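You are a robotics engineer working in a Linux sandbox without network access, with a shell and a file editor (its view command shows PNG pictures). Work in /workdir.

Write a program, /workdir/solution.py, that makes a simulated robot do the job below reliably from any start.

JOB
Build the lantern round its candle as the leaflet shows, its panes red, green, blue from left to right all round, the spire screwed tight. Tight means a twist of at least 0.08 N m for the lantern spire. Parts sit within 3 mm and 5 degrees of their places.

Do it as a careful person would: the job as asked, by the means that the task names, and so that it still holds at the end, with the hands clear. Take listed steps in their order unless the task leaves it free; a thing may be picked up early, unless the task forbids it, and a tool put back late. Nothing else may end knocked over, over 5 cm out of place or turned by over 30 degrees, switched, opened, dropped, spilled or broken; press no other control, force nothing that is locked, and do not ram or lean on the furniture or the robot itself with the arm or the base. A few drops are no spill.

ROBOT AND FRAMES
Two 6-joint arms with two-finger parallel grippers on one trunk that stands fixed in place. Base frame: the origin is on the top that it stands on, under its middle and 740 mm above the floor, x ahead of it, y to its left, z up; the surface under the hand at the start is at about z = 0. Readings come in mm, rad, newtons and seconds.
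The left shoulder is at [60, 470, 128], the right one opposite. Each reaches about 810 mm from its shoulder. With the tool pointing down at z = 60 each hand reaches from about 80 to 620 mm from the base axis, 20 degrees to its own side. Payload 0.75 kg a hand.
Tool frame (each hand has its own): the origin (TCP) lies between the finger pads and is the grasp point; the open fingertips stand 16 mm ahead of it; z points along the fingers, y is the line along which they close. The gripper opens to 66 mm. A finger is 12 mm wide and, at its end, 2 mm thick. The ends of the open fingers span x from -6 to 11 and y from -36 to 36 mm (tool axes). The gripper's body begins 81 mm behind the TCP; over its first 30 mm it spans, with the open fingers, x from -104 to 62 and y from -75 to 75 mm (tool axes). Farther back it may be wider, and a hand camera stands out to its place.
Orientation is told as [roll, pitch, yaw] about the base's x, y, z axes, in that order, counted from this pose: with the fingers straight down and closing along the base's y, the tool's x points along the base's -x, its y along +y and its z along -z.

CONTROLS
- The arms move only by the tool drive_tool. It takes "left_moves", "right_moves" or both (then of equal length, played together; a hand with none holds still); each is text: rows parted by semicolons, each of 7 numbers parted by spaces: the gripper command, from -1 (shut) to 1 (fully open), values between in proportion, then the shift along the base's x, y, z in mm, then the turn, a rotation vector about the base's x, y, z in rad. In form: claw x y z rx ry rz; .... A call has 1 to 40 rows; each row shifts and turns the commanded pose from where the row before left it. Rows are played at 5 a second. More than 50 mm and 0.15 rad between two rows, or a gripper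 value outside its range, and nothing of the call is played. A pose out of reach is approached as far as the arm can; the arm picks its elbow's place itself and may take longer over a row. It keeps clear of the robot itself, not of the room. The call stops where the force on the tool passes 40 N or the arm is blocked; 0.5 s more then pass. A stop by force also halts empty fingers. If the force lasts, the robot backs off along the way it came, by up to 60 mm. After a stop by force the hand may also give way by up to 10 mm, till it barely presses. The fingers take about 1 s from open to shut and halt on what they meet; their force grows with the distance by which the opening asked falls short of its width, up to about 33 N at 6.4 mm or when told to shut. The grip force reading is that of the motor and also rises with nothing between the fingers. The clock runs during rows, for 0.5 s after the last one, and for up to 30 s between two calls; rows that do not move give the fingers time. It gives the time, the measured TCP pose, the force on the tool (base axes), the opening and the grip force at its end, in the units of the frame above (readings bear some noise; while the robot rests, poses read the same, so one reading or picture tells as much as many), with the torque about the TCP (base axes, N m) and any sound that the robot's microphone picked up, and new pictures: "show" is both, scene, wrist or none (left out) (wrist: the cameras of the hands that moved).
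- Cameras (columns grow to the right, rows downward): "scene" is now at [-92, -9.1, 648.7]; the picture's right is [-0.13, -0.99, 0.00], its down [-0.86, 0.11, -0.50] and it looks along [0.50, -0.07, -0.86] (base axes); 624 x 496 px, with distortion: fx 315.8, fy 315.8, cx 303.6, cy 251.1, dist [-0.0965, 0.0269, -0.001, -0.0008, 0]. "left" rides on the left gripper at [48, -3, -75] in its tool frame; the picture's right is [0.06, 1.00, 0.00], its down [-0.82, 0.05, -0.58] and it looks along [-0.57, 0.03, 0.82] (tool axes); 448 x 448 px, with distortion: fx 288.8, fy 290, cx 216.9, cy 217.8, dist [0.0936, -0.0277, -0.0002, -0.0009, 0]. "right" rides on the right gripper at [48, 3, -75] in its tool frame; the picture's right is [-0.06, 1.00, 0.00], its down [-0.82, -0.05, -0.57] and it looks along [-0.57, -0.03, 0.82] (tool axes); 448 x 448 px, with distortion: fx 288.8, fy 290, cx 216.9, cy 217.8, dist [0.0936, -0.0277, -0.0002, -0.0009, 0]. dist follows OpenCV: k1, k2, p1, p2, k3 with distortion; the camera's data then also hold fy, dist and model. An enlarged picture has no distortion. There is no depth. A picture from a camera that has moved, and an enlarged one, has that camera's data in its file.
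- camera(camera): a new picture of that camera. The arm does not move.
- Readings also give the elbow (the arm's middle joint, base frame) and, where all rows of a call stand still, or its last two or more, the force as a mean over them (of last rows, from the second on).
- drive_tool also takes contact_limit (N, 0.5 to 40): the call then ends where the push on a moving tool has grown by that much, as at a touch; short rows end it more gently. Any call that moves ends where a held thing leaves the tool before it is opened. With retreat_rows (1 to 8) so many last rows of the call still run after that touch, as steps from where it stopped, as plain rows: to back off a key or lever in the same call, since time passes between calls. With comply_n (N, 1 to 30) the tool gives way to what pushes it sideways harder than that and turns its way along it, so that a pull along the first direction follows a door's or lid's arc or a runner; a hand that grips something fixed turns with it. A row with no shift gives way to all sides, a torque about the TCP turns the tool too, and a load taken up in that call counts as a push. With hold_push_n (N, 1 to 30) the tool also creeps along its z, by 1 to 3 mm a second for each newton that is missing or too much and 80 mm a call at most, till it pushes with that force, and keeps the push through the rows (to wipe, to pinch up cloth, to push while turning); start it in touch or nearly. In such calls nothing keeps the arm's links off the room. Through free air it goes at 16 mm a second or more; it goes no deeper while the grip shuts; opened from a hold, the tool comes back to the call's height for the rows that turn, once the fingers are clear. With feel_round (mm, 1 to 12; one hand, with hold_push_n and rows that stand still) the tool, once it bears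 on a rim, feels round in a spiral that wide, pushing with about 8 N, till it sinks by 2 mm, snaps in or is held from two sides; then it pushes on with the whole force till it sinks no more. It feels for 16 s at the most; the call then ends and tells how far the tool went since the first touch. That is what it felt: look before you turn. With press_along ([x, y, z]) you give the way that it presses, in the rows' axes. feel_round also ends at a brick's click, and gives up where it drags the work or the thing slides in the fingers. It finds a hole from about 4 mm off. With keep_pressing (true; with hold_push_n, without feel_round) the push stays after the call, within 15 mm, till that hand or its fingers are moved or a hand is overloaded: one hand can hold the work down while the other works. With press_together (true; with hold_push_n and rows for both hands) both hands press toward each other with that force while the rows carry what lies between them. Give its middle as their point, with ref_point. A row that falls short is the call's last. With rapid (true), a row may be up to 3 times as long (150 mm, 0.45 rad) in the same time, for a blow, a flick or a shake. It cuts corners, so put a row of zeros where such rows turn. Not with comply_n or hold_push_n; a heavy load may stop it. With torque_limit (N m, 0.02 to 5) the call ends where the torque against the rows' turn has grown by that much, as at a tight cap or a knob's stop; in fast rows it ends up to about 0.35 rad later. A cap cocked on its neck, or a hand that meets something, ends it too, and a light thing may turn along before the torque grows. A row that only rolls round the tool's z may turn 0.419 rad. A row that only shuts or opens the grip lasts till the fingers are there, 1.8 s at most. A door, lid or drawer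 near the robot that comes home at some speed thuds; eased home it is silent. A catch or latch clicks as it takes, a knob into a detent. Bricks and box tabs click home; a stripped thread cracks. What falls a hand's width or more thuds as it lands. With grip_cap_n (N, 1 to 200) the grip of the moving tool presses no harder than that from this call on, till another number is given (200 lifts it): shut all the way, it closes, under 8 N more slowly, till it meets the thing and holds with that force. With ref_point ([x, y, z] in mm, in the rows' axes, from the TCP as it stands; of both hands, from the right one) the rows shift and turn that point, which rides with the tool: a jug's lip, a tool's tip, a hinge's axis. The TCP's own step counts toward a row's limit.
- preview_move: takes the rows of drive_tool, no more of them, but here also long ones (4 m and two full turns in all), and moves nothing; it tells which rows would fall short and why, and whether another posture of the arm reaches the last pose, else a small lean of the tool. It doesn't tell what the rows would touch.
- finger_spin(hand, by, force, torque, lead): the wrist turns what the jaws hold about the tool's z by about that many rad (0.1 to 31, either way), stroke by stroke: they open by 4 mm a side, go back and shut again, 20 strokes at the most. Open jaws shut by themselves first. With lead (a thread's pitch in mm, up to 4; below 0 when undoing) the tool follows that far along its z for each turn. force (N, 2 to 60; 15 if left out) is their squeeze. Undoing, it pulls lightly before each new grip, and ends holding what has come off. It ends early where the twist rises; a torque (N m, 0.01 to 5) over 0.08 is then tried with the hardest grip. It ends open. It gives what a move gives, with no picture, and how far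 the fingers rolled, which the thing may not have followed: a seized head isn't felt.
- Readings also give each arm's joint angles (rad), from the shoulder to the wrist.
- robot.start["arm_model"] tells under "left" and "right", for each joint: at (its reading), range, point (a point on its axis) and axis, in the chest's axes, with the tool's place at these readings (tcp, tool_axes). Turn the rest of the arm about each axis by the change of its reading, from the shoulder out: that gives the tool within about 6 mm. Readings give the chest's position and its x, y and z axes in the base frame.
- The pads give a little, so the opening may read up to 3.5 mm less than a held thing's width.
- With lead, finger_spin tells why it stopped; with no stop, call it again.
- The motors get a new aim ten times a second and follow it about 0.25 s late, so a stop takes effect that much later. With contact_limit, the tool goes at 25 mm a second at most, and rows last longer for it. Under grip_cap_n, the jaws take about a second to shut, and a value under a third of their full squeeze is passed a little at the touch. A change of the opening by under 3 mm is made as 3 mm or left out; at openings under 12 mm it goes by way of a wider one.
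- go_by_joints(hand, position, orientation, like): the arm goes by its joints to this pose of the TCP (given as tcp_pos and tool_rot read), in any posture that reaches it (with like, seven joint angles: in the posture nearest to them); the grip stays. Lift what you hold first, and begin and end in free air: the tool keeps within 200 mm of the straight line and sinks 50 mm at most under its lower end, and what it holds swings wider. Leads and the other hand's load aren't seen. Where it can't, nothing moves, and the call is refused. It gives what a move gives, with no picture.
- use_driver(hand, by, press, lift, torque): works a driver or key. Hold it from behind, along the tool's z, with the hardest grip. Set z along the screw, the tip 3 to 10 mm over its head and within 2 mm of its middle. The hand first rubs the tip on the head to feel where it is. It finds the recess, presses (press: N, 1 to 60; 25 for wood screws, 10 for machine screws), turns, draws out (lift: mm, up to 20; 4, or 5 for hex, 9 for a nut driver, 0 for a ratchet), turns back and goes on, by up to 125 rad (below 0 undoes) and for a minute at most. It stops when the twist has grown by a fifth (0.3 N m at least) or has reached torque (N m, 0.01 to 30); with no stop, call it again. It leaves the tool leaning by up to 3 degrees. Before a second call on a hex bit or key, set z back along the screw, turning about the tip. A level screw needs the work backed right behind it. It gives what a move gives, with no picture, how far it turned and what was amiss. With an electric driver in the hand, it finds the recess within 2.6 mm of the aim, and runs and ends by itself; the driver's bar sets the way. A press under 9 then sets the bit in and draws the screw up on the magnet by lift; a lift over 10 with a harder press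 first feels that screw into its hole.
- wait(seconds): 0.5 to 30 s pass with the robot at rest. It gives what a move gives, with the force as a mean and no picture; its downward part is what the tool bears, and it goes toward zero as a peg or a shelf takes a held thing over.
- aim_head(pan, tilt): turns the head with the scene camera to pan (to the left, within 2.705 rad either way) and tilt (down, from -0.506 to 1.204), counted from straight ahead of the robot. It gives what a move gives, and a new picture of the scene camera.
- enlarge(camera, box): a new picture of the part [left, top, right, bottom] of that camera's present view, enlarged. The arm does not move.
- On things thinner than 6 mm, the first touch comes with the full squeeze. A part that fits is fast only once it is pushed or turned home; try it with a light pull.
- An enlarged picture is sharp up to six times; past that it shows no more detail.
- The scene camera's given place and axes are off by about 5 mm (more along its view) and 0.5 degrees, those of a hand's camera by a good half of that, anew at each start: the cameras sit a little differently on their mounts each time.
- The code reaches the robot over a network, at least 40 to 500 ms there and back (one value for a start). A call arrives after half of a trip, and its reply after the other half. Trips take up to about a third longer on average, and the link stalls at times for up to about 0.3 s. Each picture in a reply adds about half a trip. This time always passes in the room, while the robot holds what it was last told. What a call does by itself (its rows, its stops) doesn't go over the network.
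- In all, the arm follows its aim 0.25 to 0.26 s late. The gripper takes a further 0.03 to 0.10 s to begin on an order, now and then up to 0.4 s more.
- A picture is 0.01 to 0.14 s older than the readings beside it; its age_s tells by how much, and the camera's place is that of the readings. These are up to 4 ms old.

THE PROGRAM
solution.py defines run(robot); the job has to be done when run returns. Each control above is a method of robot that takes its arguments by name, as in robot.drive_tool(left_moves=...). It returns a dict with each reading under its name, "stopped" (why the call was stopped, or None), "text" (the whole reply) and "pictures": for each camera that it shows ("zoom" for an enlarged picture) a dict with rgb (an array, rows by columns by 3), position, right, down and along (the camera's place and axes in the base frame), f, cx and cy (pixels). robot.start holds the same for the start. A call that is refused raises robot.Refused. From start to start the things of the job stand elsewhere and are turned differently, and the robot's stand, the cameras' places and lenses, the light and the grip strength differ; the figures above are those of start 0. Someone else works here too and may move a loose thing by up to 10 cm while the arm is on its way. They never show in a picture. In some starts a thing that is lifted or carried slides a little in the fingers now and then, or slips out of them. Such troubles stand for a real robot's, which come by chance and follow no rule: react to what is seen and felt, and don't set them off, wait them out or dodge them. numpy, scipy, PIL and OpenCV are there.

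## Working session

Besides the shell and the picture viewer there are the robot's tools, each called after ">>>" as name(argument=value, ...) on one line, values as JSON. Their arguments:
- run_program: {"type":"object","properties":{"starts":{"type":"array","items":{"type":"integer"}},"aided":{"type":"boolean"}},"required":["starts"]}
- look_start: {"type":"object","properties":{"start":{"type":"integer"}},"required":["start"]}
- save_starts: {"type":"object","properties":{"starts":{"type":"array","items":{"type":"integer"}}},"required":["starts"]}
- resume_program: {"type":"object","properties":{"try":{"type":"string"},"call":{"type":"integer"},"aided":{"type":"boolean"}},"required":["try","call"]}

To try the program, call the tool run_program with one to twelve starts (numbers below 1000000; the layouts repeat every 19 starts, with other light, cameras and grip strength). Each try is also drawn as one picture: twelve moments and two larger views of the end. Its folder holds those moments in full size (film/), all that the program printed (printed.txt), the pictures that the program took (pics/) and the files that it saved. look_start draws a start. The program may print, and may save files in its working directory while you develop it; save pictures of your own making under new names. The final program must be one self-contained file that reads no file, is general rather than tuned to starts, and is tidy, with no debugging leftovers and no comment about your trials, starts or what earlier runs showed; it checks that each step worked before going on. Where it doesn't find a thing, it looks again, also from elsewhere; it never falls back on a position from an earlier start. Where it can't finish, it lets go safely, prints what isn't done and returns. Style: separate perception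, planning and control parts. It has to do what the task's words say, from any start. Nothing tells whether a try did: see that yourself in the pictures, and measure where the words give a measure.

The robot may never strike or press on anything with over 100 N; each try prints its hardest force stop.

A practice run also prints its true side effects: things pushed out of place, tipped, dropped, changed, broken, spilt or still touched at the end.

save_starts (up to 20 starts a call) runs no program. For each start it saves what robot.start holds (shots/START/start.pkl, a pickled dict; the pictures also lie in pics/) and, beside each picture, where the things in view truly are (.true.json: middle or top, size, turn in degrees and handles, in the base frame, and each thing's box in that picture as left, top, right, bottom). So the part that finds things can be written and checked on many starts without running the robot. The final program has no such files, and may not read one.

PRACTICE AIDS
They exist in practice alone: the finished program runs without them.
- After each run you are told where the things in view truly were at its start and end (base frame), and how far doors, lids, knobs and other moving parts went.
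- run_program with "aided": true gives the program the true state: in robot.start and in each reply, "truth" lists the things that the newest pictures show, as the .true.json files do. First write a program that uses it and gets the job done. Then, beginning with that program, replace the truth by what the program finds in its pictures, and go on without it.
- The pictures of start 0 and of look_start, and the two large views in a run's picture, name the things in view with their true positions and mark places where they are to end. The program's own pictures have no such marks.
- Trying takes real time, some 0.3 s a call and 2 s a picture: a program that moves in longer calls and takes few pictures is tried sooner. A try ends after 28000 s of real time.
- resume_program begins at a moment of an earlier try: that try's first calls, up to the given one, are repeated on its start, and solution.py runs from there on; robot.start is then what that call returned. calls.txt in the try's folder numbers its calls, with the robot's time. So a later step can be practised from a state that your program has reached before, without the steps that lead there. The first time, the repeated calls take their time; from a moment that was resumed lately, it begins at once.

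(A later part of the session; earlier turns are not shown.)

```bash
cd /workdir && cat src/h_arm.py src/g_kin.py src/i_calibration.py
```

```text
from g_kin import *
from f_survey import *
from devhooks import *  # dev
# =============================================================================
# Control: moving one arm
# =============================================================================

FULL_OPENING = 66.0
CAMERA_MOUNTS = {"left": pose((47.86, -2.63, -74.92), rotation((-0.4903, -0.4616, 1.4599))),
                 "right": pose((47.65, 2.9, -75.71), rotation((-0.4692, -0.498, 1.5744)))}
ROW_SHIFT, ROW_TURN, ROW_ROLL, ROWS_PER_CALL = 49.0, 0.148, 0.35, 40


class Link:
    """The robot and its newest readings."""

    def __init__(self, robot):
        self.robot = robot
        self.readings = dict(robot.start)

    def call(self, name, **arguments):
        try:
            reply = getattr(self.robot, name)(**arguments)
        except self.robot.Refused as refusal:
            raise Trouble(f"{name} was refused: {refusal}")
        self.readings.update(reply)
        return reply

    def picture(self, camera, box=None):
        if box is None:
            return self.call("camera", camera=camera)["pictures"][camera]
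        return self.call("enlarge", camera=camera, box=[int(round(v)) for v in box])["pictures"]["zoom"]


class Head:
    def __init__(self, link):
        self.link = link
        self.lens = link.readings["pictures"]["scene"]

    def aim(self, pan, tilt):
        self.lens = self.link.call("aim_head", pan=pan, tilt=tilt)["pictures"]["scene"]

    def look(self, points=None, border=0.0):
        """The picture taken when the head was aimed, or a new one enlarged round the given points."""
        if points is None:
            return View(self.lens)
        return View(self.link.picture("scene", frame(self.lens, reported_camera(self.lens), points, border)))


def eased(length, fastest, slowest):
    """The fractions of a way that are done after each row, with gentle steps at both ends."""
    first, last = [], []
    step = slowest
    while sum(first) + sum(last) < length:
        last.append(step)
        if sum(first) + sum(last) < length:
            first.append(min(fastest, 2 * step))
        step = min(fastest, 2 * step)
    steps = np.array(first + last[::-1] or [1.0])
    return np.cumsum(steps) / steps.sum()


class Lags:
    """How far friction and weight keep each joint behind its aim; learned from where the joints come to rest."""

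    USUAL = 1e-3 * np.array([[-0.7, 2.2, 0, 0, 1.4], [3.5, 2.7, -21.2, 13.7, 0.3], [0.3, 5.0, -12.2, 0, 7.0],
                             [0, 2.1, 0, 0, 1.3], [0.4, 1.8, -14.1, 0, 4.5], [0, 2.6, 0, 0, 2.0]])

    def __init__(self, chain):
        self.chain = chain
        self.weights = self.USUAL.copy()
        self.doubts = np.tile(0.1 * np.eye(5), (6, 1, 1))

    def terms(self, q, sense, pace):
        """For each joint: one, the way it turns (-1, 0 or 1), the lever of the hand's weight, and their products."""
        tool, points, axes = self.chain.frames(q)
        lever = np.cross(apply(tool, (-10, 0, -90)) - points, axes)[:, 2] / 400
        return np.stack(np.broadcast_arrays(1.0, sense, lever, sense * lever, sense * pace), 1)

    def at(self, q, sense=0.0, pace=0.0):
        return (self.weights * self.terms(q, sense, pace)).sum(1)

    def learn(self, q, sense, pace, errors, joints):
        for joint, terms in zip(joints, self.terms(q, sense, pace)[joints]):
            along = self.doubts[joint] @ terms
            gain = along / (terms @ along + 1)
            self.weights[joint] += gain * np.clip(errors[joint], -0.012, 0.012)
            self.doubts[joint] -= np.outer(gain, along)


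class Arm:
    """One arm. Joint angles are in terms of the readings; tool poses are the true ones."""

    def __init__(self, link, side):
        self.link, self.side = link, side
        self.chain = Chain(link.readings, side)
        self.lens = link.readings["pictures"][side]
        self.offsets = np.zeros(6)
        self.mount = CAMERA_MOUNTS[side]
        self.lags = Lags(self.chain)
        self.claw = 1.0
        self.aim = None

    def reading(self, name):
        return np.array(self.link.readings[f"{self.side}_{name}"], float)

    @property
    def q(self):
        """The joint angles, refined by the tool's pose, which is read more finely."""
        q = self.reading("joint angles")[JOINTS]
        error = difference(tool_pose(self.reading("tcp_pos"), self.reading("tool_rot")), self.chain.forward(q))
        return q + self.chain.step(q, error)

    @property
    def width(self):
        return float(self.reading("width"))

    @property
    def pose(self):
        return self.tool_at(self.q)

    def tool_at(self, q):
        return self.chain.forward(q + self.offsets)

    def joints_for(self, tool):
        q = self.chain.solve(tool)
        if q is None:
            raise Trouble(f"the {self.side} arm cannot reach a pose")
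        q += self.chain.step(q, difference(tool, self.chain.forward(q)))
        return q - self.offsets

    def regain_aim(self):
        """Sets the commanded pose, which the robot does not report, to a known one."""
        aim = self.q + self.lags.at(self.q)
        goal = self.chain.forward(aim)
        angles = Rotation.from_matrix(goal[:3, :3] @ FINGERS_DOWN).as_euler("xyz")
        self.link.call("go_by_joints", hand=self.side, position=goal[:3, 3].tolist(), orientation=angles.tolist(),
                       like=np.insert(aim, 2, 0.0).tolist())
        self.aim = aim

    def rows(self, aims):
        """The rows that take the commanded pose through these joint aims."""
        if self.aim is None:
            self.regain_aim()
        rows = []
        for before, aim in zip([self.aim, *aims], aims):
            step = difference(self.chain.forward(aim), self.chain.forward(before))
            count = 1 + int(max(np.linalg.norm(step[:3]) / ROW_SHIFT, np.linalg.norm(step[3:]) / ROW_TURN))
            rows += [np.r_[self.claw, step / count]] * count
        return rows

    def play(self, rows, aim, **options):
        """Sends rows that end at this joint aim. Tells whether all of them were played."""
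        self.aim = None
        for k in range(0, len(rows), ROWS_PER_CALL):
            moves = ";".join(" ".join(f"{v:.6f}" for v in row) for row in rows[k:k + ROWS_PER_CALL])
            reply = self.link.call("drive_tool", **{f"{self.side}_moves": moves}, **options)
            if reply["stopped"] or "reach" in reply["text"]:
                return False
        self.aim = aim
        return True

    def follow(self, path, free=True, **options):
        """Takes the joints through the path, one entry a row. Tells whether all of it was played."""
        if self.aim is None:
            self.regain_aim()
        path = np.vstack([self.q, path])
        steps = np.diff(path, axis=0)
        moving = np.ptp(path, axis=0) > 0.0012
        pace = np.minimum(np.abs(steps[-3:].sum(0)) / 0.1, 1.0)
        sense, aims = np.zeros(6), []
        for q, step in zip(path, np.vstack([steps, np.zeros(6)])):
            sense = np.where(moving & (np.abs(step) > 1e-4), np.sign(step), sense)
            aims.append(q + self.lags.at(q, sense, pace))
        played = self.play(self.rows(aims), aims[-1], **options)
        lag_log(self, path, aims, sense, free and played)  # dev
        if played and free:
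            turned = np.minimum(path[-1] * sense, self.q * sense) - (path[-7:] * sense).min(0) > 0.004
            self.lags.learn(path[-1], sense, pace, path[-1] - self.q, np.flatnonzero(turned))
        return played

    def line(self, goal, point=(0, 0, 0), fastest=30.0, slowest=3.0, start=None):
        """The joint path on which a point of the tool goes straight to where it is at the goal."""
        start = (self.pose if start is None else start) @ pose(point)
        step = difference(goal @ pose(point), start)
        path = np.array([self.joints_for(nudged(start, done * step) @ inverse(pose(point)))
                         for done in eased(np.linalg.norm(step * LEVER), fastest, slowest)])
        return np.unwrap(np.vstack([self.q, path]), axis=0)[1:]

    def arrive(self, path):
        """Follows a path through free air and checks that the arm got to its end."""
        if not self.follow(path) or np.abs(self.q - path[-1]).max() > 0.06:
            raise Trouble(f"the {self.side} arm was held up ({self.link.readings['stopped']})")

    def move(self, goal, **pace):
        self.arrive(self.line(goal, **pace))

    def travel(self, q, goal):
        """How far the tool goes on the straight way in joint space, with turns counted as shifts."""
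        samples = [self.chain.forward(q + s * (goal - q)) for s in np.linspace(0, 1, 7)]
        steps = np.array([difference(b, a) for a, b in zip(samples, samples[1:])])
        return 6 * max(np.linalg.norm(steps[:, :3], axis=1).max(), 310 * np.linalg.norm(steps[:, 3:], axis=1).max())

    def swing(self, corners):
        """Goes straight in joint space to each of the given postures in turn."""
        legs = zip([self.q, *corners], corners)
        self.arrive(np.vstack([a + eased(self.travel(a, b), 43.0, 6.0 if b is corners[-1] else 15.0)[:, None] * (b - a)
                               for a, b in legs]))

    def lift_by_shoulder(self, height):
        """Raises the hand by at least a small height, whatever it carries."""
        start = self.pose[2, 3]
        self.follow([self.q - 0.003 * np.eye(6)[1]], free=False)
        for _ in range(8):
            if self.aim is not None and self.pose[2, 3] < start + height:
                aim = self.aim - 0.005 * np.eye(6)[1]
                self.play(self.rows([aim]), aim)
        return self.pose[2, 3] - start

    def roll(self, angle, **options):
        """Turns the hand about its own axis. Tells whether it turned all the way."""
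        if self.aim is None:
            self.regain_aim()
        count = 1 + int(abs(angle) / ROW_ROLL)
        row = np.r_[self.claw, 0, 0, 0, self.chain.forward(self.aim)[:3, 2] * angle / count]
        return self.play([row] * count, self.aim + angle * np.eye(6)[5], **options)

    def spin_tight(self, torque, lead):
        """Screws on with the wrist's own strokes. Gives the twist that stopped them, or zero."""
        reply = self.link.call("finger_spin", hand=self.side, by=8.0, torque=torque, lead=lead)
        self.aim, self.claw = None, 1.0
        log("finger_spin", reply["fingers rolled"], reply["strokes"], reply.get("sound"))  # dev
        reason = reply["stopped"] or ""
        twist = re.search(r"(\d+\.\d+) N m", reason)
        return float(twist.group(1)) if twist else torque * ("torque asked for" in reason)

    def open_to(self, width, **options):
        """Sets the fingers. First the aims drop their lead, under which the joints would creep on."""
        aim = self.q + self.lags.at(self.q)
        rows = self.rows([aim])
        self.claw = 2 * min(width, FULL_OPENING) / FULL_OPENING - 1
        self.play(rows + [np.r_[self.claw, np.zeros(6)]], aim, **options)

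    def look(self, points=None, border=0.0):
        """A picture from the hand's camera, enlarged round the given points and a border in mm."""
        camera = self.pose @ self.mount
        return View(self.link.picture(self.side, frame(self.lens, camera, points, border)), camera)

    def fingers(self, margin=1.0):
        return gripper_shape(self.width), self.pose, margin
from a_geometry import *
# =============================================================================
# Control: the arms' kinematics
# =============================================================================

JOINTS = [0, 1, 3, 4, 5, 6]
LEVER = np.array([1, 1, 1, 200, 200, 200.0])


def tool_pose(position, angles):
    return pose(position, Rotation.from_euler("xyz", angles).as_matrix() @ FINGERS_DOWN)


class Chain:
    """The six joints of one arm: waist, shoulder, elbow and a wrist whose three axes meet."""

    def __init__(self, start, side):
        model = start["arm_model"][side]
        chest = pose(start["chest position"], np.array(start["chest axes"], float).T)
        self.limits = np.array(model["range"])[JOINTS]
        self.points = apply(chest, np.array(model["point"])[JOINTS])
        self.axes = unit(np.array(model["axis"])[JOINTS]) @ chest[:3, :3].T
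        self.tool = chest @ pose(model["tcp"], Rotation.from_matrix(np.array(model["tool_axes"]).T).as_matrix())
        self.tool, self.points, self.axes = self.frames(-np.array(model["at"])[JOINTS])
        self.shoulder = self.points[1]
        self.wrist_in_tool = apply(inverse(self.tool), self.points[4])

    def frames(self, q):
        """The tool's pose, and a point on the axis and the axis of each joint."""
        moved = np.eye(4)
        points, axes = [], []
        for point, axis, angle in zip(self.points, self.axes, q):
            points.append(apply(moved, point))
            axes.append(moved[:3, :3] @ axis)
            about = rotation(axis * angle)
            moved = moved @ pose(point - about @ point, about)
        return moved @ self.tool, np.array(points), np.array(axes)

    def forward(self, q):
        return self.frames(q)[0]

    def jacobian(self, q):
        tool, points, axes = self.frames(q)
        return np.vstack([np.cross(axes, tool[:3, 3] - points).T, axes.T])

    def step(self, q, error):
        """The change of the joint angles that moves the tool by a small error."""
        jacobian = self.jacobian(q) * LEVER[:, None]
        return np.linalg.solve(jacobian.T @ jacobian + np.eye(6), jacobian.T @ (error * LEVER))

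    def stretch(self, tool):
        """How far the wrist is from the shoulder."""
        return np.linalg.norm(apply(tool, self.wrist_in_tool) - self.shoulder)

    def solve(self, tool):
        """The joint angles for a pose, with the elbow up and the wrist bent forward; or None."""
        upper, fore = self.points[2] - self.shoulder, self.points[4] - self.points[2]
        wrist = apply(tool, self.wrist_in_tool) - self.shoulder
        a, b, c = np.linalg.norm([upper, fore, wrist], axis=1)
        if not abs(a - b) < c < a + b:
            return None
        upper_rise = np.arctan2(wrist[2], np.hypot(*wrist[:2])) + np.arccos((a * a + c * c - b * b) / (2 * a * c))
        fore_rise = upper_rise - np.arccos((c * c - a * a - b * b) / (2 * a * b))
        q0 = heading(wrist) * np.sign(self.axes[0][2])
        q1 = np.arctan2(upper[2], upper[0]) - upper_rise
        q2 = np.arctan2(fore[2], fore[0]) - fore_rise - q1
        frame = np.c_[self.axes[3], self.axes[4], np.cross(self.axes[3], self.axes[4])]
        forearm = rotation(self.axes[0] * q0) @ rotation(self.axes[1] * (q1 + q2))
        m = frame.T @ forearm.T @ tool[:3, :3] @ self.tool[:3, :3].T @ frame
        return np.array([q0, q1, q2, np.arctan2(m[1, 0], -m[2, 0]),
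                         np.arccos(np.clip(m[0, 0], -1, 1)), np.arctan2(m[0, 1], m[0, 2])])
from h_arm import *
from scipy.optimize import least_squares
# =============================================================================
# Perception: where the hand and its camera truly are
# =============================================================================


def camera_mount(view, width):
    """The camera's pose in the tool's frame, from a view of the fingers placed at the nominal one."""
    fingers = gripper_shape(width)
    fingers.solids = []
    guesses = best_guesses(view, fingers, [np.eye(4)], 8, grain=0.6, normal=view.camera[:3, 2])
    found = fit([view], fingers, guesses[0], spread(2.5, 0.003), 4, anchor=np.eye(4))
    log("  fingers", found.support, found.pose[:3, 3])  # dev
    return inverse(found.pose) @ view.camera if found.support > SURE else view.camera


def sight_foot(arm, world, shots, reach):
    """For each shot (joint readings and a view) the readings, the foot's pose in the camera's frame and its support."""
    sightings = []
    for q, view in shots:
        view.place(arm.tool_at(q) @ arm.mount)
        fingers = gripper_shape(arm.width), arm.tool_at(q), 1.0
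        found = find_near(view, world, world.foot, [fingers], reach, 10, spread(20, 0.1))
        sightings.append((q, inverse(view.camera) @ found.pose, found.support))
    return sightings


def joint_offsets(arm, sightings, foot):
    """The offsets of the joint readings with which all sightings of the foot agree.

    Also gives the foot's pose and the worst misfit in mm.
    """
    def foot_pose(x):
        return nudged(foot, np.r_[x[6:8], 0, 0, 0, x[8]])

    def misfits(x):
        return np.array([difference(arm.chain.forward(q + x[:6]) @ arm.mount @ seen, foot_pose(x)) * LEVER
                         for q, seen, _ in sightings])

    doubt = np.array([0.02, 0.02, 0.03, 0.04, 0.04, 0.06, 6.0, 6.0, 0.03])
    x = least_squares(lambda x: np.r_[misfits(x).ravel() / 0.6, x / doubt], np.zeros(9), x_scale=doubt).x
    return x[:6], foot_pose(x), np.abs(misfits(x)).max()
```

```bash
cd /workdir && cat src/j_planner.py src/k_grasps.py
```

```text
from h_arm import *
# =============================================================================
# Planning: postures, clearance and routes
# =============================================================================

LONGEST_STRETCH, EASY_STRETCH = 594.0, 520.0
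TRAVEL_GAP, SLIDE = 25.0, 24.0
PALM_BOXES = [((-35, -76, -110), (30, 76, -70)), ((30, -12, -97), (62, 12, -68)),
              ((-120, -30, -145), (-30, 30, -90)), ((-40, -40, -235), (40, 40, -110))]
FINGER_SECTIONS = [(6, 16, -5, 10, 6.5), (-5, 6, -9.5, 12.5, 11), (-15, -5, -13, 14.5, 15.5),
                   (-28, -15, -17.5, 17, 20), (-42, -28, -22.5, 20.5, 25.5), (-70, -42, -30, 29, 30)]
LINK_RADIUS = 45.0
LIFTS = [(0, 0), (-0.1, 0), (-0.22, 0), (-0.4, 0.1), (-0.7, 0.4)]


def hand_boxes(width):
    """The gripper at this opening, as low and high corners of boxes in the tool's frame."""
    fingers = [((x0, y, z0), (x1, y + thick, z1)) for z0, z1, x0, x1, thick in FINGER_SECTIONS
               for y in (width / 2, -width / 2 - thick)]
    return np.array(PALM_BOXES + fingers, float)


def box_gap(points, radii, boxes):
    """The least distance between balls and boxes that lie along the axes."""
    beyond = np.abs(points[:, None] - boxes.mean(1)) - np.ptp(boxes, axis=1) / 2
    distance = np.linalg.norm(np.maximum(beyond, 0), axis=2) + np.minimum(beyond.max(2), 0)
    return (distance.T - radii).min(initial=1000.0)


class Planner:
    """Plans for one arm among the things as they are known now."""

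    def __init__(self, world, arm, other, ignore=()):
        self.arm, self.load = arm, world.load_of(arm)
        self.postures = {}
        skins = [STAND.skin] + [apply(t.pose, t.shape.skin) for t in world.known([*ignore, *self.load])]
        hand = Shape()
        for low, high in hand_boxes(other.width):
            hand.box(low, high, weight=0)
        skins.append(apply(other.pose, hand.skin))
        joints = other.chain.frames(other.q + other.offsets)[1]
        links = np.vstack([np.linspace(joints[a], joints[b], 10) for a, b in ((1, 2), (2, 4))])
        self.points = np.vstack(skins + [links])
        self.radii = np.r_[np.zeros(len(self.points) - len(links)), np.full(len(links), LINK_RADIUS)]
        self.foreign = np.linalg.norm(self.points[:, :2] - arm.chain.shoulder[:2], axis=1) > 112

    def posture(self, tool):
        """The strain of reaching a pose (infinite if it cannot be done) and the joint angles."""
        key = tool.tobytes()
        if key not in self.postures:
            chain = self.arm.chain
            stretch, q = chain.stretch(tool), chain.solve(tool)
            strain = np.inf
            if q is not None and stretch <= LONGEST_STRETCH:
                q = q - self.arm.offsets
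                room = np.minimum(q - chain.limits[:, 0], chain.limits[:, 1] - q)
                if room.min() > 0.08 and q[4] > 0.35:
                    strain = ((max(0.0, stretch - EASY_STRETCH) / 45) ** 3 + 0.5 * q[3] ** 2
                              + 25 * (np.maximum(0.35 - room, 0) ** 2).sum() + 4 * max(0.0, 0.9 - q[4]) ** 2)
            self.postures[key] = strain, q
        return self.postures[key]

    def gap(self, q, width, load=()):
        """The least distance of arm, hand and a load that may have slid from all else.

        The fingertips may come near the table.
        """
        tool, joints, _ = self.arm.chain.frames(q + self.arm.offsets)
        boxes = hand_boxes(width)
        near = np.linalg.norm(self.points - apply(tool, (0, 0, -70)), axis=1) < 250
        points, radii = apply(inverse(tool), self.points[near]), self.radii[near]
        lowest = tool[2, 3] + np.minimum(*(boxes * tool[2, :3]).transpose(1, 0, 2)).sum(1)
        gaps = [box_gap(points, radii, boxes), lowest[:len(PALM_BOXES)].min(), 2 * lowest.min() + 8]
        for thing in load:
            slid = shift(z=-SLIDE) @ tool @ thing.local
            gaps.append(box_gap(apply(inverse(slid), self.points[near]), radii, thing.shape.bounds[None]))
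            gaps.append(apply(slid, thing.shape.corners)[:, 2].min())
        for a, b in ((1, 2), (2, 4)):
            offsets, link = self.points[self.foreign] - joints[a], joints[b] - joints[a]
            along = np.clip(offsets @ link / (link @ link), 0, 1)
            distance = np.linalg.norm(offsets - along[:, None] * link, axis=1)
            gaps.append((distance - self.radii[self.foreign]).min() - LINK_RADIUS)
        return min(gaps)

    def choose(self, options, width, least_gap=3.0, load=()):
        """Of options (cost, tool poses, result), the result of the cheapest that is reachable and clear.

        Also gives its cost, which is infinite if there is none.
        """
        ranked, now = [], self.arm.q
        for cost, tools, result in options:
            strains, postures = zip(*(self.posture(tool) for tool in tools))
            if max(strains) < np.inf:
                ranked.append((cost + 2 * np.mean(strains) + 0.12 * np.abs(postures[0] - now).sum(), postures, result))
        best, gaps = (None, np.inf), {}
        for cost, postures, result in sorted(ranked, key=lambda entry: entry[0]):
            if cost >= best[1]:
                break
            for q in postures:
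                if id(q) not in gaps:
                    gaps[id(q)] = self.gap(q, width, load)
                if gaps[id(q)] < least_gap:
                    break
            else:
                cost += 0.03 * max(0.0, least_gap + 9 - min(gaps[id(q)] for q in postures)) ** 2
                best = min(best, (result, cost), key=lambda entry: entry[1])
        return best

    def route(self, goal):
        """The corners of a clear way in joint space; the arm rises at both ends as far as need be."""
        arm, start = self.arm, self.arm.q
        ends = [(arm.tool_at(q)[:3, 3], self.gap(q, arm.width, self.load)) for q in (start, goal)]

        def shortfall(a, b):
            worst = 0.0
            for q in np.linspace(a, b, 3 + int(arm.travel(a, b) / 22)):
                place = arm.tool_at(q)[:3, 3]
                wanted = min(TRAVEL_GAP, *(min(gap, 14.0) - 2 + 0.12 * np.linalg.norm(place - end) for end, gap in ends))
                worst = max(worst, wanted - self.gap(q, arm.width, self.load))
            return worst

        def raised(q, lift):
            limits = arm.chain.limits
            return np.clip(q + (0, *lift, 0, 0, 0), limits[:, 0] + 0.05, limits[:, 1] - 0.05) if any(lift) else q

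        pairs = sorted(((a, b) for a in LIFTS for b in LIFTS), key=lambda pair: -pair[0][0] - pair[1][0])
        legs, best = {}, (np.inf, None)
        for a, b in pairs:
            corners = [start, raised(start, a), raised(goal, b), goal]
            worst = 0.0
            for key, k in ((("up", a), 0), (("down", b), 2), ((a, b), 1)):
                if key not in legs and worst < best[0]:
                    legs[key] = shortfall(corners[k], corners[k + 1])
                worst = max(worst, legs.get(key, 0.0))
            if worst < best[0]:
                best = worst, [q for before, q in zip(corners, corners[1:]) if q is not before]
            if worst == 0:
                break
        if best[0] > 12:
            raise Trouble(f"the {arm.side} arm has no clear way")
        return best[1]
from j_planner import *
# =============================================================================
# Planning: grasps, viewpoints and the building site
# =============================================================================

STANDOFF, HOVER = 35.0, 12.0
CARRY = HOVER + SLIDE + 2


def grip(height, azimuth, tilt, pad=PAD):
    """The tool's pose in a part's frame: the pads meet its axis at that height, from above at no tilt."""
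    return shift(z=height) @ turn(EZ, azimuth) @ turn(EY, -tilt) @ pose(axes=FINGERS_DOWN) @ pose(-pad)


class Handling:
    """How an upright part is gripped, how deep it sits in its rack and in its seat, and how well to aim it."""

    def __init__(self, width, play, heights, azimuths, tilts, rack_depth, seat_depth, aim=1.0, pad=PAD):
        self.width, self.opening = width, width + 2 * play
        self.rack_depth, self.seat_depth, self.aim = rack_depth, seat_depth, aim
        self.grips = [(0.4 * rank + (tilt / 18) ** 2 + 0.2 * (tilt < 0), grip(height, azimuth, tilt * DEG, pad))
                      for rank, height in enumerate(heights) for tilt in tilts
                      for azimuth in np.arange(azimuths) * 2 * np.pi / azimuths]


HANDLING = {
    "foot": Handling(29.0, 10, [27], 36, [0, 12, 24], 0, 0),
    "candle": Handling(22.0, 12, [44], 12, [0, 12, 24, 36], 0, 17),
    "post": Handling(15.8, 9, [79], 24, [0, 10, 20, 30], 16, PEG_LENGTH),
    "pane": Handling(3.0, 10, [50, 60, 38], 2, [0, 8, 16, 24, 32, -8, -16], 18, POST_TOP - FOOT_TOP),
    "roof": Handling(26.0, 12, [61.5], 12, [0, 12, 24, 36], 0, 9),
    "spire": Handling(28.0, 8, [12.5], 12, [0], 0, STUD_TOP - KNOB_TOP, aim=0.7, pad=PAD * EZ),
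}
LYING_HEIGHTS = {"candle": 44, "post": 88, "pane": 80, "spire": 10.5}


def backed_off(part, grasp, gap):
    """The grasp drawn back along the fingers till their tips are that far from the part."""
    return grasp @ shift(z=min(0.0, apply(inverse(grasp), part.shape.corners)[:, 2].min()) - FINGERTIP - gap)


def plan_grasp(planner, part, seats, depth=0.0, grips=None):
    """The best grasp for taking a part and setting it that deep into one of the seats; and its cost."""
    handling = HANDLING[part.name]
    above, hand = shift(z=depth + HOVER), hand_boxes(handling.opening)
    options = []
    for cost, grasp in grips or handling.grips:
        taking = [part.pose @ backed_off(part, grasp, STANDOFF), part.pose @ grasp,
                  shift(z=handling.rack_depth + CARRY) @ part.pose @ grasp]
        if all(planner.posture(tool)[0] < np.inf for tool in taking) and box_gap(apply(inverse(grasp), part.shape.skin), 0, hand) > 1:
            options += [(cost, taking + [above @ seat @ grasp, shift(z=0.3 * depth) @ seat @ grasp], grasp)
                        for seat in seats]
    return planner.choose(options, handling.opening)


def pushing_grips(part, goal):
    """The grips in which one finger pushes the part to its goal."""
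    way = unit((inverse(part.pose) @ goal)[:3, 3])
    return [(cost + 20 * (1 - abs(way @ grasp[:3, 1])), grasp) for cost, grasp in HANDLING[part.name].grips]


def lying_grips(part, slants):
    """The grips on a lying part in which the fingers make these angles with its axis."""
    down = heading(-part.pose[2, :3])
    return [(0.3 * rank, turn(EZ, down) @ grip(LYING_HEIGHTS[part.name], azimuth, sign * slant * DEG))
            for rank, slant in enumerate(slants) for azimuth, sign in ((0, 1), (np.pi, -1))]


def plan_spots(world, part, reaches, keep_out=()):
    """Free places on the table, the best first; reaches tells how far each arm gets with ease."""
    points = np.vstack([STAND.skin, *keep_out] + [apply(t.pose, t.shape.skin) for t in world.known([part])])
    points = points[points[:, 2] < 200]
    grid = np.array([(x, y) for x in range(80, 441, 15) for y in range(-330, 331, 15)], float)
    rooms = np.array([(np.linalg.norm(points[:, :2] - spot, axis=1) - 0.2 * points[:, 2]).min() for spot in grid])
    costs = (np.maximum(0, 70 - rooms) / 15) ** 2 + np.linalg.norm(grid - part.middle[:2], axis=1) / 300
    for arm, easy in reaches:
        reach = np.linalg.norm(grid - arm.chain.shoulder[:2], axis=1)
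        costs += (np.maximum(0, reach - easy) / 30) ** 2 + (np.maximum(0, 260 - reach) / 30) ** 2
    costs[rooms < 30] = np.inf
    spots = []
    for k in np.argsort(costs):
        if costs[k] < costs.min() + 3 and all(np.linalg.norm(grid[k] - spot) > 40 for spot in spots):
            spots.append(grid[k])
            if len(spots) == 3:
                break
    return spots


def plan_seat(planner, part, seats, depth):
    """Which of the seats suits the part as it is held; the earlier ones are preferred."""
    grasp = inverse(part.local)
    options = [(0.1 * k, [shift(z=height) @ seat @ grasp for height in (depth + HOVER, 0.3 * depth)], k)
               for k, seat in enumerate(seats)]
    return planner.choose(options, HANDLING[part.name].width + 8, least_gap=0.0)[0]


def plan_view(planner, target, distance, tilt=0.0, roll=None, least_gap=TRAVEL_GAP):
    """A tool pose from which the camera sees the target clear of the fingers; tilt and roll are wishes."""
    arm = planner.arm
    azimuth = heading(target - arm.chain.shoulder)
    rolls = np.arange(-150, 180, 30) if roll is None else roll + np.array([0, -20, 20, -40, 40])
    options = []
    for more in (0, 10, 20, 30, 45):
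        for rolled in rolls:
            for scale in (1.0, 0.85, 1.2):
                axes = (turn(EZ, azimuth) @ turn(EY, -(tilt + more) * DEG) @ turn(EZ, rolled * DEG))[:3, :3] @ FINGERS_DOWN
                sight = arm.mount[:3, 3] + scale * distance * np.array([-0.26, 0, 0.966])
                tool = pose(target - axes @ sight, axes)
                cost = (more / 15) ** 2 + 5 * abs(scale - 1) + (0 if roll is None else ((rolled - roll) / 15) ** 2)
                options.append((cost, [tool], tool))
    return planner.choose(options, arm.width, least_gap, planner.load)[0]


def plan_site(world, post_arm, pane_arm, movable):
    """Where to slide the foot so that both arms can work on it."""
    here = world.foot.pose[:2, 3]
    points = np.vstack([STAND.skin] + [apply(t.pose, t.shape.skin) for t in world.known([world.foot, *movable])])
    points = points[points[:, 2] < 40, :2]
    room = min(100.0, np.linalg.norm(points - here, axis=1).min() - 1)

    def cost(site):
        posts, panes = (np.linalg.norm(site - arm.chain.shoulder[:2]) for arm in (post_arm, pane_arm))
        return (max(0.0, panes - 460) / 10) ** 2 + (max(0.0, posts - 505) / 14) ** 2 + np.linalg.norm(site - here) / 40

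    sites = [here] + [np.array([x, y], float) for x in range(165, 330, 5) for y in range(-120, 120, 5)]
    site = next(site for site in sorted(sites, key=cost) if way_gap(points, here, site) >= room)
    yaw = heading(world.foot.pose[:3, 0])
    outward = site - pane_arm.chain.shoulder[:2]
    if np.linalg.norm(outward) > 460:
        yaw += np.clip(wrap(heading(outward) - yaw, SIXTH), -25 * DEG, 25 * DEG)
    return upright((*site, world.foot.pose[2, 3]), yaw)


def building_room(foot, site):
    """Points round the foot's way to its site and round the lantern that will stand there."""
    ring = polar(FOOT.bounds[1, 0], np.arange(24) * np.pi / 12)
    way = [ring + place for place in np.linspace(foot.pose[:3, 3], site[:3, 3], 8)]
    return np.vstack([*way, ring + site[:3, 3] + POST_TOP * EZ])


def way_gap(points, start, end):
    """The least distance of points on the table from a straight way."""
    way, offsets = (end - start)[:2], points[:, :2] - start[:2]
    along = np.clip(offsets @ way / (way @ way + 1e-9), 0, 1)
    return np.linalg.norm(offsets - along[:, None] * way, axis=1).min()
```

```bash
cd /workdir && cat src/c_parts.py src/e_world.py src/f_survey.py
```

```text
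from b_shape import *
# =============================================================================
# Perception: the parts of the lantern
# =============================================================================

RING_RADIUS = 60.0
FOOT_TOP = 33.0


def foot_shape():
    """Origin under the middle; a socket lies on the x axis."""
    shape = Shape(2.5)
    tiers = [hexagon(88, 0), hexagon(88, 7), hexagon(78, 16)]
    for tier in tiers:
        shape.loop(tier)
    shape.hull(np.vstack(tiers))
    for k in range(6):
        angle = k * SIXTH
        socket = polar(RING_RADIUS, angle, FOOT_TOP)
        shape.loop(socket + polar(7.45, angle + np.pi + np.arange(3) * 2 * SIXTH), spacing=1.2)
        shape.arc(socket, 10.8, angle - 1.7, angle + 1.7, weight=0.3)
        shape.cone(socket, 16, 11, FOOT_TOP, 11, weight=0.5)
        wall = turn(EZ, angle + SIXTH / 2) @ shift(RING_RADIUS * np.cos(SIXTH / 2))
        for x in (-2.8, 2.8):
            shape.line(*apply(wall, [[x, -18, FOOT_TOP], [x, 18, FOOT_TOP]]), weight=0.5)
        shape.hull(apply(wall, box_corners((-2.8, -25, 16), (2.8, 25, FOOT_TOP))))
    shape.arc((0, 0, FOOT_TOP), 14.45)
    shape.arc((0, 0, FOOT_TOP), 11.4)
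    shape.cone((0, 0), 16, 14.45, FOOT_TOP, 14.45)
    return shape


POST_RADIUS, POST_LENGTH, PEG_LENGTH = 7.92, 112.0, 16.0
GROOVE_HALF_WIDTH, GROOVE_FLOOR = 1.9, 3.5


def post_shape():
    """Origin under the peg; a groove faces along x."""
    shape = Shape(1.0)
    gap = np.arcsin(GROOVE_HALF_WIDTH / POST_RADIUS)
    lip, floor = POST_RADIUS * np.cos(gap), GROOVE_FLOOR
    for k in range(3):
        angle = k * 2 * SIXTH
        for z in (PEG_LENGTH, POST_LENGTH):
            shape.arc((0, 0, z), POST_RADIUS, angle + gap, angle + 2 * SIXTH - gap)
        groove = apply(turn(EZ, angle), [[x, y * GROOVE_HALF_WIDTH, POST_LENGTH]
                                         for x, y in ((lip, -1), (floor, -1), (floor, 1), (lip, 1))])
        for a, b in zip(groove, groove[1:]):
            shape.line(a, b)
        for corner in groove[[0, 3]]:
            shape.line(corner, corner - (POST_LENGTH - PEG_LENGTH) * EZ, spacing=3)
    shape.cone((0, 0), PEG_LENGTH, POST_RADIUS, POST_LENGTH, POST_RADIUS, spacing=3)
    peg = [np.vstack([apply(turn(EZ, k * 2 * SIXTH), [[-corner, flat, z], [-corner, -flat, z]]) for k in range(3)])
           for z, corner, flat in ((0, 3.5, 0.1), (3, 5.95, 0.65), (PEG_LENGTH, 5.95, 0.65))]
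    shape.loop(peg[1], spacing=0.7)
    shape.hull(np.vstack(peg))
    return shape


PANE_WIDTH, PANE_THICKNESS, PANE_HEIGHT = 52.0, 3.0, 94.0


def pane_shape():
    """Origin under the middle; x runs along the width. Seen edge-on, its corners tell the most."""
    shape = Shape(1.5)
    shape.box((-PANE_WIDTH / 2, -PANE_THICKNESS / 2, 0), (PANE_WIDTH / 2, PANE_THICKNESS / 2, PANE_HEIGHT))
    for x in (-PANE_WIDTH / 2, PANE_WIDTH / 2):
        for z in (0, PANE_HEIGHT):
            shape.line((x, -0.9, z), (x, 0.9, z), weight=5, spacing=0.6)
    return shape


def turned_shape(profile, spacing, smooth=()):
    """A round part from its profile, which lists heights and radii; at some heights no edge shows."""
    shape = Shape(spacing, turned=True)
    for (z0, r0), (z1, r1) in zip(profile, profile[1:]):
        shape.cone((0, 0), z0, r0, z1, r1)
    for z, radius in profile:
        if z not in smooth:
            shape.arc((0, 0, z), radius)
    return shape


KNOB_TOP, STUD_TOP = 71.0, 80.0
CANDLE_PROFILE = [(0, 9), (2, 11), (58, 11), (60, 9)]
SPIRE_PROFILE = [(0, 10), (4, 14), (17, 14), (24, 5.8), (42, 1.5)]
ROOF_PROFILE = [(0, 73.5), (12, 73.5), (37, 44), (50.8, 15.2)]
KNOB_PROFILE = [(50.8, 12.85), (70.3, 12.85), (KNOB_TOP, 12.3)]
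STUD_PROFILE = [(KNOB_TOP, 3), (79, 3), (STUD_TOP, 1.9)]


def roof_shape():
    """Origin under the middle; a corner lies on the x axis."""
    shape = Shape(2.5)
    tiers = [hexagon(radius, z) for z, radius in ROOF_PROFILE]
    for lower, upper in zip(tiers, tiers[1:]):
        shape.loop(lower)
        for a, b in zip(lower, upper):
            shape.line(a, b)
    shape.hull(np.vstack(tiers))
    shape.include(turned_shape(KNOB_PROFILE, 1.2), np.eye(4), 0.6)
    shape.include(turned_shape(STUD_PROFILE, 1.0, smooth=(KNOB_TOP, 79)), np.eye(4))
    return shape


POST_PLACES = [shift(x, y, 10) for x in (-30, 30) for y in (-60, 0, 60)]
PANE_PLACES = [shift(x, y, 10) for x in (-82, 0, 82) for y in (-35, 35)]


def post_rack_shape():
    shape = Shape(3.0)
    shape.box((-55, -85, 0), (55, 85, 26))
    return shape


def pane_rack_shape():
    shape = Shape(3.0)
    shape.box((-125.5, -60, 0), (125.5, 60, 10))
    for y in (-47, -32.9, 23, 37.1):
        shape.box((-118, y, 10), (118, y + 9.9, 28), weight=0.5)
    return shape


def leaflet_shape():
    """A tent; origin in the middle of the printed face's lower edge, x to the back."""
    shape = Shape(6.0)
    face = np.array([[0, -210, 0], [0, 210, 0], [94, 210, 282], [94, -210, 282]])
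    shape.loop(face)
    shape.hull(np.vstack([face, [[188, -210, 0], [188, 210, 0]]]))
    return shape


def stand_shape():
    """The robot's fixed parts: the head's pole and the arms' bases."""
    shape = Shape()
    for xy, radius, top in (((0, 0), 62, 45), ((0, 0), 45, 105), ((60, 470), 110, 20), ((60, -470), 110, 20),
                            ((60, 470), 75, 130), ((60, -470), 75, 130)):
        shape.cone(xy, 0, radius, top, radius, weight=0)
    ring = polar(24, np.arange(8) * np.pi / 4)
    shape.hull(np.vstack([ring + (-10, 0, 105), ring + (-180, 0, 584)]))
    return shape


PAD, FINGERTIP = np.array([2.5, 0.0, 8.0]), 16.0


def gripper_shape(width):
    """The fingers at this opening, in the tool's frame."""
    shape = Shape(1.0)
    for side in (-1, 1):
        def place(points):
            return (np.asarray(points, float) + (0, width / 2, 0)) * (1, side, 1)
        shape.line(*place([[8.04, 2.3, 16], [14.3, 15.5, -15]]))
        shape.line(*place([[8.04, 0, 16], [-1.85, 0, 16]]), spacing=0.7)
        shape.line(*place([[-1.85, 0, 16], [-13, 3, -15]]))
        sections = ((16, (-1.85, 8.04), (0.3, 2.3)), (-15, (-13, 14.3), (2.2, 15.5)), (-55, (-27, 23), (5, 30)))
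        shape.hull(place([[x, y, z] for z, xs, ys in sections for x in xs for y in ys]))
        shape.hull(place(box_corners((-30, 5, -85), (29, 45, -43))))
    return shape


FOOT, POST, PANE, ROOF = foot_shape(), post_shape(), pane_shape(), roof_shape()
CANDLE, SPIRE = turned_shape(CANDLE_PROFILE, 1.2), turned_shape(SPIRE_PROFILE, 0.8, smooth=(24,))
POST_RACK, PANE_RACK, LEAFLET, STAND = post_rack_shape(), pane_rack_shape(), leaflet_shape(), stand_shape()

SOCKETS = [turn(EZ, k * SIXTH) @ shift(RING_RADIUS, 0, FOOT_TOP - PEG_LENGTH) for k in range(6)]
SLOTS = [turn(EZ, (k + 0.5) * SIXTH) @ shift(RING_RADIUS * np.cos(SIXTH / 2), 0, FOOT_TOP) @ turn(EZ, np.pi / 2)
         for k in range(6)]
POST_TOP = FOOT_TOP - PEG_LENGTH + POST_LENGTH
CUP, ROOF_SEAT, SPIRE_SEAT = shift(z=16), shift(z=POST_TOP - 9), shift(z=KNOB_TOP)
from c_parts import *
from d_fit import *
# =============================================================================
# Perception: what is known about the things on the table
# =============================================================================

PANE_COLOURS = ("red", "green", "blue")
ROUND = 12
SURE, CERTAIN = 0.55, 0.74
SWAY = np.array([1, 1, 1, 50, 50, 50])


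class Trouble(Exception):
    """A step did not work."""


class Thing:
    """Its pose is kept relative to what carries it: a rack, the foot, a hand or nothing."""

    def __init__(self, name, shape, symmetry, colour):
        self.name, self.shape, self.symmetry, self.colour = name, shape, symmetry, colour
        self.holder, self.local = None, None

    @property
    def known(self):
        return self.local is not None and getattr(self.holder, "known", True)

    @property
    def pose(self):
        return self.local if self.holder is None else self.holder.pose @ self.local

    @property
    def centre(self):
        """The middle of its axis, in its own frame."""
        return EZ * self.shape.bounds[:, 2].mean()

    @property
    def middle(self):
        return apply(self.pose, self.centre)

    @property
    def lying(self):
        return lean(self.pose) > 45 * DEG

    def resting(self, place, yaw, tipped=0.0):
        """Its pose on the table with its middle over the place, tipped by that angle towards yaw."""
        turned = turn(EZ, yaw)
        if tipped:
            turned = turned @ turn(EY, tipped) @ turn(EZ, np.pi / 2 if self.name == "pane" else 0.0)
        middle = apply(turned, self.centre)
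        return shift(*(place[:2] - middle[:2]), -apply(turned, self.shape.corners)[:, 2].min()) @ turned

    def settled(self, where):
        """The pose of rest on the table that is nearest to the given one."""
        if lean(where) < 20 * DEG:
            where = upright(where[:3, 3], heading(where[:3, 0]))
        return shift(z=-apply(where, self.shape.corners)[:, 2].min()) @ where

    def put(self, where, holder=None):
        self.holder, self.local = holder, where if holder is None else inverse(holder.pose) @ where

    def likes(self, where):
        """The poses in which the thing looks the same as in the given one."""
        return [where @ turn(EZ, angle) for angle in np.arange(self.symmetry) * 2 * np.pi / self.symmetry]


class World:
    def __init__(self):
        self.foot = Thing("foot", FOOT, 6, "warm")
        self.candle = Thing("candle", CANDLE, ROUND, "white")
        self.posts = [Thing("post", POST, 3, "warm") for _ in range(6)]
        self.panes = [Thing("pane", PANE, 2, colour) for colour in 2 * PANE_COLOURS]
        self.roof = Thing("roof", ROOF, 6, "warm")
        self.spire = Thing("spire", SPIRE, ROUND, "warm")
        self.post_rack = Thing("post rack", POST_RACK, 2, "warm")
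        self.pane_rack = Thing("pane rack", PANE_RACK, 2, "warm")
        self.leaflet = Thing("leaflet", LEAFLET, 1, "white")
        self.things = [self.foot, self.candle, *self.posts, *self.panes, self.roof, self.spire,
                       self.post_rack, self.pane_rack, self.leaflet]
        for rack, parts, places in ((self.post_rack, self.posts, POST_PLACES), (self.pane_rack, self.panes, PANE_PLACES)):
            for part, place in zip(parts, places):
                part.holder, part.local = rack, place

    def known(self, without=()):
        return [thing for thing in self.things if thing.known and thing not in without]

    def load_of(self, holder):
        return [thing for thing in self.things if thing.holder is holder and thing.local is not None]

    def assembly(self, base):
        """The shape of a thing together with all that stands in it."""
        load = self.load_of(base)
        if not load:
            return base.shape
        shape = Shape()
        shape.include(base.shape, np.eye(4))
        for thing in load:
            shape.include(thing.shape, thing.local, 0.3)
        return shape

    def screens(self, thing):
        """What may hide the thing and its load."""
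        return [(STAND, np.eye(4), 3.0)] + [(other.shape, other.pose, 0.0 if other is thing.holder else 1.0)
                                            for other in self.known([thing, *self.load_of(thing)])]


def best_fit(view, shape, guesses, reach, prior, screens):
    """The best fit of a resting thing that lies within reach mm of one of the guesses."""
    grain = np.clip(np.ptp(shape.bounds, axis=0)[:2].max() / 100, 0.5, 3.0)
    guesses = best_guesses(view, shape, guesses, reach, screens, grain, count=min(4, 1 + len(guesses) // 3))
    fits = [fit([view], shape, guess, prior, 2 * grain + 0.08 * reach, screens) for guess in guesses]
    best = max(fits, key=lambda found: found.support)
    return fit([view], shape, best.pose, prior, 1.5 * grain, screens, anchor=guesses[fits.index(best)])


def find_near(view, world, thing, screens, reach, turned, prior):
    """The best fit of a resting thing that may be off by reach mm and turned by that many degrees."""
    axis = pose(thing.middle)
    yaws = np.arange(-(turned // 5), turned // 5 + 1) * 5 if thing.lying or thing.symmetry in (2, 6) else [0]
    rolls = np.arange(-60, 60, 12) if thing.name == "post" and turned else [0]
    guesses = [axis @ turn(EZ, yaw * DEG) @ inverse(axis) @ thing.pose @ turn(EZ, roll * DEG)
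               for yaw in yaws for roll in rolls]
    return best_fit(view, world.assembly(thing), guesses, reach, prior, world.screens(thing) + screens)


def find_in_hand(view, part, arm, screens, stray):
    """The best fit of a held part, which may have slid along the pads or turned between them.

    The range of the search grows with stray, which is 1 for a small slide.
    """
    tool, screens = arm.pose, [arm.fingers(), *screens]
    pad = tool @ pose(PAD)
    prior = spread((3, 1.0, 4), (0.015, 0.08, 0.015 if part.name == "pane" else 0.1), tool[:3, :3])
    rolls = (0, -15, 15) if part.name in ("post", "roof") and stray > 1 else (0,)
    pivoted = [pad @ turn(EY, angle * DEG) @ inverse(pad) @ part.pose @ turn(EZ, roll * DEG)
               for angle in np.arange(-15 * stray, 15 * stray + 1, 1.5) for roll in rolls]
    slides = np.array([(x, 0, z) for x in np.arange(-6 - 3 * stray, 7 + 3 * stray, 1.5)
                       for z in np.arange(-9 - 3 * stray, 25 + 3 * stray, 1.5)]) @ tool[:3, :3].T
    guesses = [part.pose, *best_shifts(view, part.shape, pivoted, slides, screens, 8 * stray)]
    fits = [fit([view], part.shape, guess, prior, 1.5, screens) for guess in guesses]
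    best = max(fits, key=lambda found: found.support - 0.002 * np.linalg.norm(difference(found.pose, part.pose) * SWAY))
    return fit([view], part.shape, best.pose, prior, 1.0, screens)
from e_world import *
from scipy.optimize import linear_sum_assignment
from devhooks import *  # dev
# =============================================================================
# Perception: searching the table
# =============================================================================

TABLE = np.array([[-110, -640], [640, 640]])
HUES = {"warm": (38, 20, 0.37), "red": (-4, 18, 0.3), "green": (130, 50, 0.22), "blue": (228, 35, 0.25)}
TIPPINGS = {"candle": (0, 90), "post": (90,), "pane": (90,), "spire": (90, 0, 116.6)}
MID_GREY = np.full(3, 128.0)
ON_TABLE = spread((30, 30, 3), (0.01, 0.01, 0.3))


def on_table(points):
    return ((points[..., :2] > TABLE[0]) & (points[..., :2] < TABLE[1])).all(-1)


def table_colour(view):
    """The most common colour on the part of the table that the view shows."""
    rows, columns = np.mgrid[0:view.size[1]:6, 0:view.size[0]:6]
    pixels = np.stack([columns, rows], -1)
    colours = view.rgb[rows, columns][on_table(view.at_height(pixels, 0)) & (view.rays(pixels)[..., 2] < 0)].astype(float)
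    plain = colours[(np.ptp(colours, axis=1) < 0.3 * colours.max(1)) & (colours.max(1) > 75)]
    return np.median(plain, axis=0) if len(plain) else MID_GREY


def coloured(view, colour, grey):
    """Which pixels have this colour, with the table's colour taken as grey."""
    balanced = cv2.GaussianBlur(view.rgb.astype(np.float32), (0, 0), 0.8) / grey.astype(np.float32)
    hue, saturation, value = cv2.split(cv2.cvtColor(balanced, cv2.COLOR_RGB2HSV))
    if colour == "white":
        return (saturation < 0.22) & (value > 1.22)
    middle, width, least = HUES[colour]
    return (np.abs(wrap(hue - middle, 360)) < width) & (saturation > least) & (value > 0.3)


def silhouette(view, shape, where):
    mask = np.zeros(view.size[::-1], np.uint8)
    for _, _, _, corners in shape.solids:
        pixels = np.clip(view.project(apply(where, corners)), -5000, 5000)
        cv2.fillConvexPoly(mask, cv2.convexHull(np.round(pixels).astype(np.int32)), 1)
    return mask


def likely_places(view, world, thing, grey, count=5):
    """Where the view shows patches of the thing's colour that no known thing accounts for."""
    mask = coloured(view, thing.colour, grey).astype(np.float32)
    scale = view.f / np.linalg.norm(view.at_height(view.size / 2, 0) - view.eye)
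    margin = np.ones((1 + 2 * int(4 * scale + 0.5),) * 2, np.uint8)
    for other in world.known([thing, *world.load_of(thing)]):
        if other.colour == thing.colour or other is world.leaflet:
            mask[cv2.dilate(silhouette(view, other.shape, other.pose), margin) > 0] = 0
    rows, columns = np.indices(mask.shape)
    places = view.at_height(np.stack([columns, rows], -1), min(thing.centre[2], 0.4 * thing.shape.bounds[1, 0] + 20))
    mask *= on_table(places)
    size = scale * np.sqrt(np.prod(np.sort(np.ptp(thing.shape.bounds, axis=0))[1:]))
    density = cv2.GaussianBlur(mask, (0, 0), size / 4) - 0.7 * cv2.GaussianBlur(mask, (0, 0), size / 1.5)
    found = []
    while len(found) < count and density.max() > 0.06:
        row, column = np.unravel_index(density.argmax(), density.shape)
        found.append(places[row, column])
        density[np.hypot(rows - row, columns - column) < 0.8 * size] = 0
    return found


def resting_poses(thing, place):
    """The ways in which the thing may rest there."""
    poses = []
    for tipped in TIPPINGS.get(thing.name, (0,)):
        span = 360 if tipped else 90 if thing.name == "leaflet" else 360 // thing.symmetry
        yaws = [0] if not tipped and thing.symmetry == ROUND else range(-span // 2, span // 2, 10)
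        poses += [thing.resting(place, yaw * DEG, tipped * DEG) for yaw in yaws]
    return poses


def search(look, world, thing, screens=()):
    """The thing's pose, if the camera that look(points, border) works can find it on the table."""
    view, shape = look(), world.assembly(thing)
    grey, screens = table_colour(view), world.screens(thing) + list(screens)
    size = np.ptp(shape.bounds, axis=0).max()

    def examine(view, guesses, reach):
        found = best_fit(view, shape, guesses, reach, ON_TABLE, screens)
        inside = silhouette(view, thing.shape, found.pose) > 0
        share = coloured(view, thing.colour, grey)[inside].mean() if inside.any() else 0.0
        return found.support * min(1.0, share / 0.45), found

    rough = [examine(view, resting_poses(thing, place), 0.3 * size) for place in likely_places(view, world, thing, grey)]
    for rank, (_, found) in enumerate(sorted(rough, key=lambda entry: -entry[0])[:3]):
        close = look(apply(found.pose, shape.corners), 20)
        guesses = [found.pose] if size > 130 else resting_poses(thing, apply(found.pose, thing.centre))
        score, found = examine(close, guesses, 18)
        show(close, shape, found, f"search {thing.name} {rank} {score:.2f} {np.array([r[0] for r in rough])}")  # dev
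        if score > SURE:
            return found.pose
    return None


def pane_colour(view, pane):
    inside = silhouette(view, pane.shape, pane.pose) > 0
    return max(PANE_COLOURS, key=lambda colour: coloured(view, colour, MID_GREY)[inside].sum())


def sort_panes(view, world):
    """Notes which of the panes in the rack has which colour."""
    masks = {colour: coloured(view, colour, MID_GREY) for colour in PANE_COLOURS}
    panes = world.load_of(world.pane_rack)
    spots = np.array([(x, 0, z) for x in range(-22, 23, 4) for z in range(50, 93, 3)], float)
    shares = []
    for pane in panes:
        points = apply(pane.pose, spots)
        seen = view.contains(view.project(points))
        for shape, where, _ in world.screens(pane):
            seen &= ~shape.hides(apply(inverse(where), view.eye), apply(inverse(where), points), 1.0)
        columns, rows = np.round(view.project(points[seen])).astype(int).T
        shares.append([masks[other.colour][rows, columns].sum() / (seen.sum() + 5) for other in panes])
    places = [pane.local for pane in panes]
    for k, place in zip(linear_sum_assignment(shares, maximize=True)[1], places):
        panes[k].local = place
    log("pane shares", np.sort(shares, axis=1)[:, [-1, -3]].T)  # dev
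```

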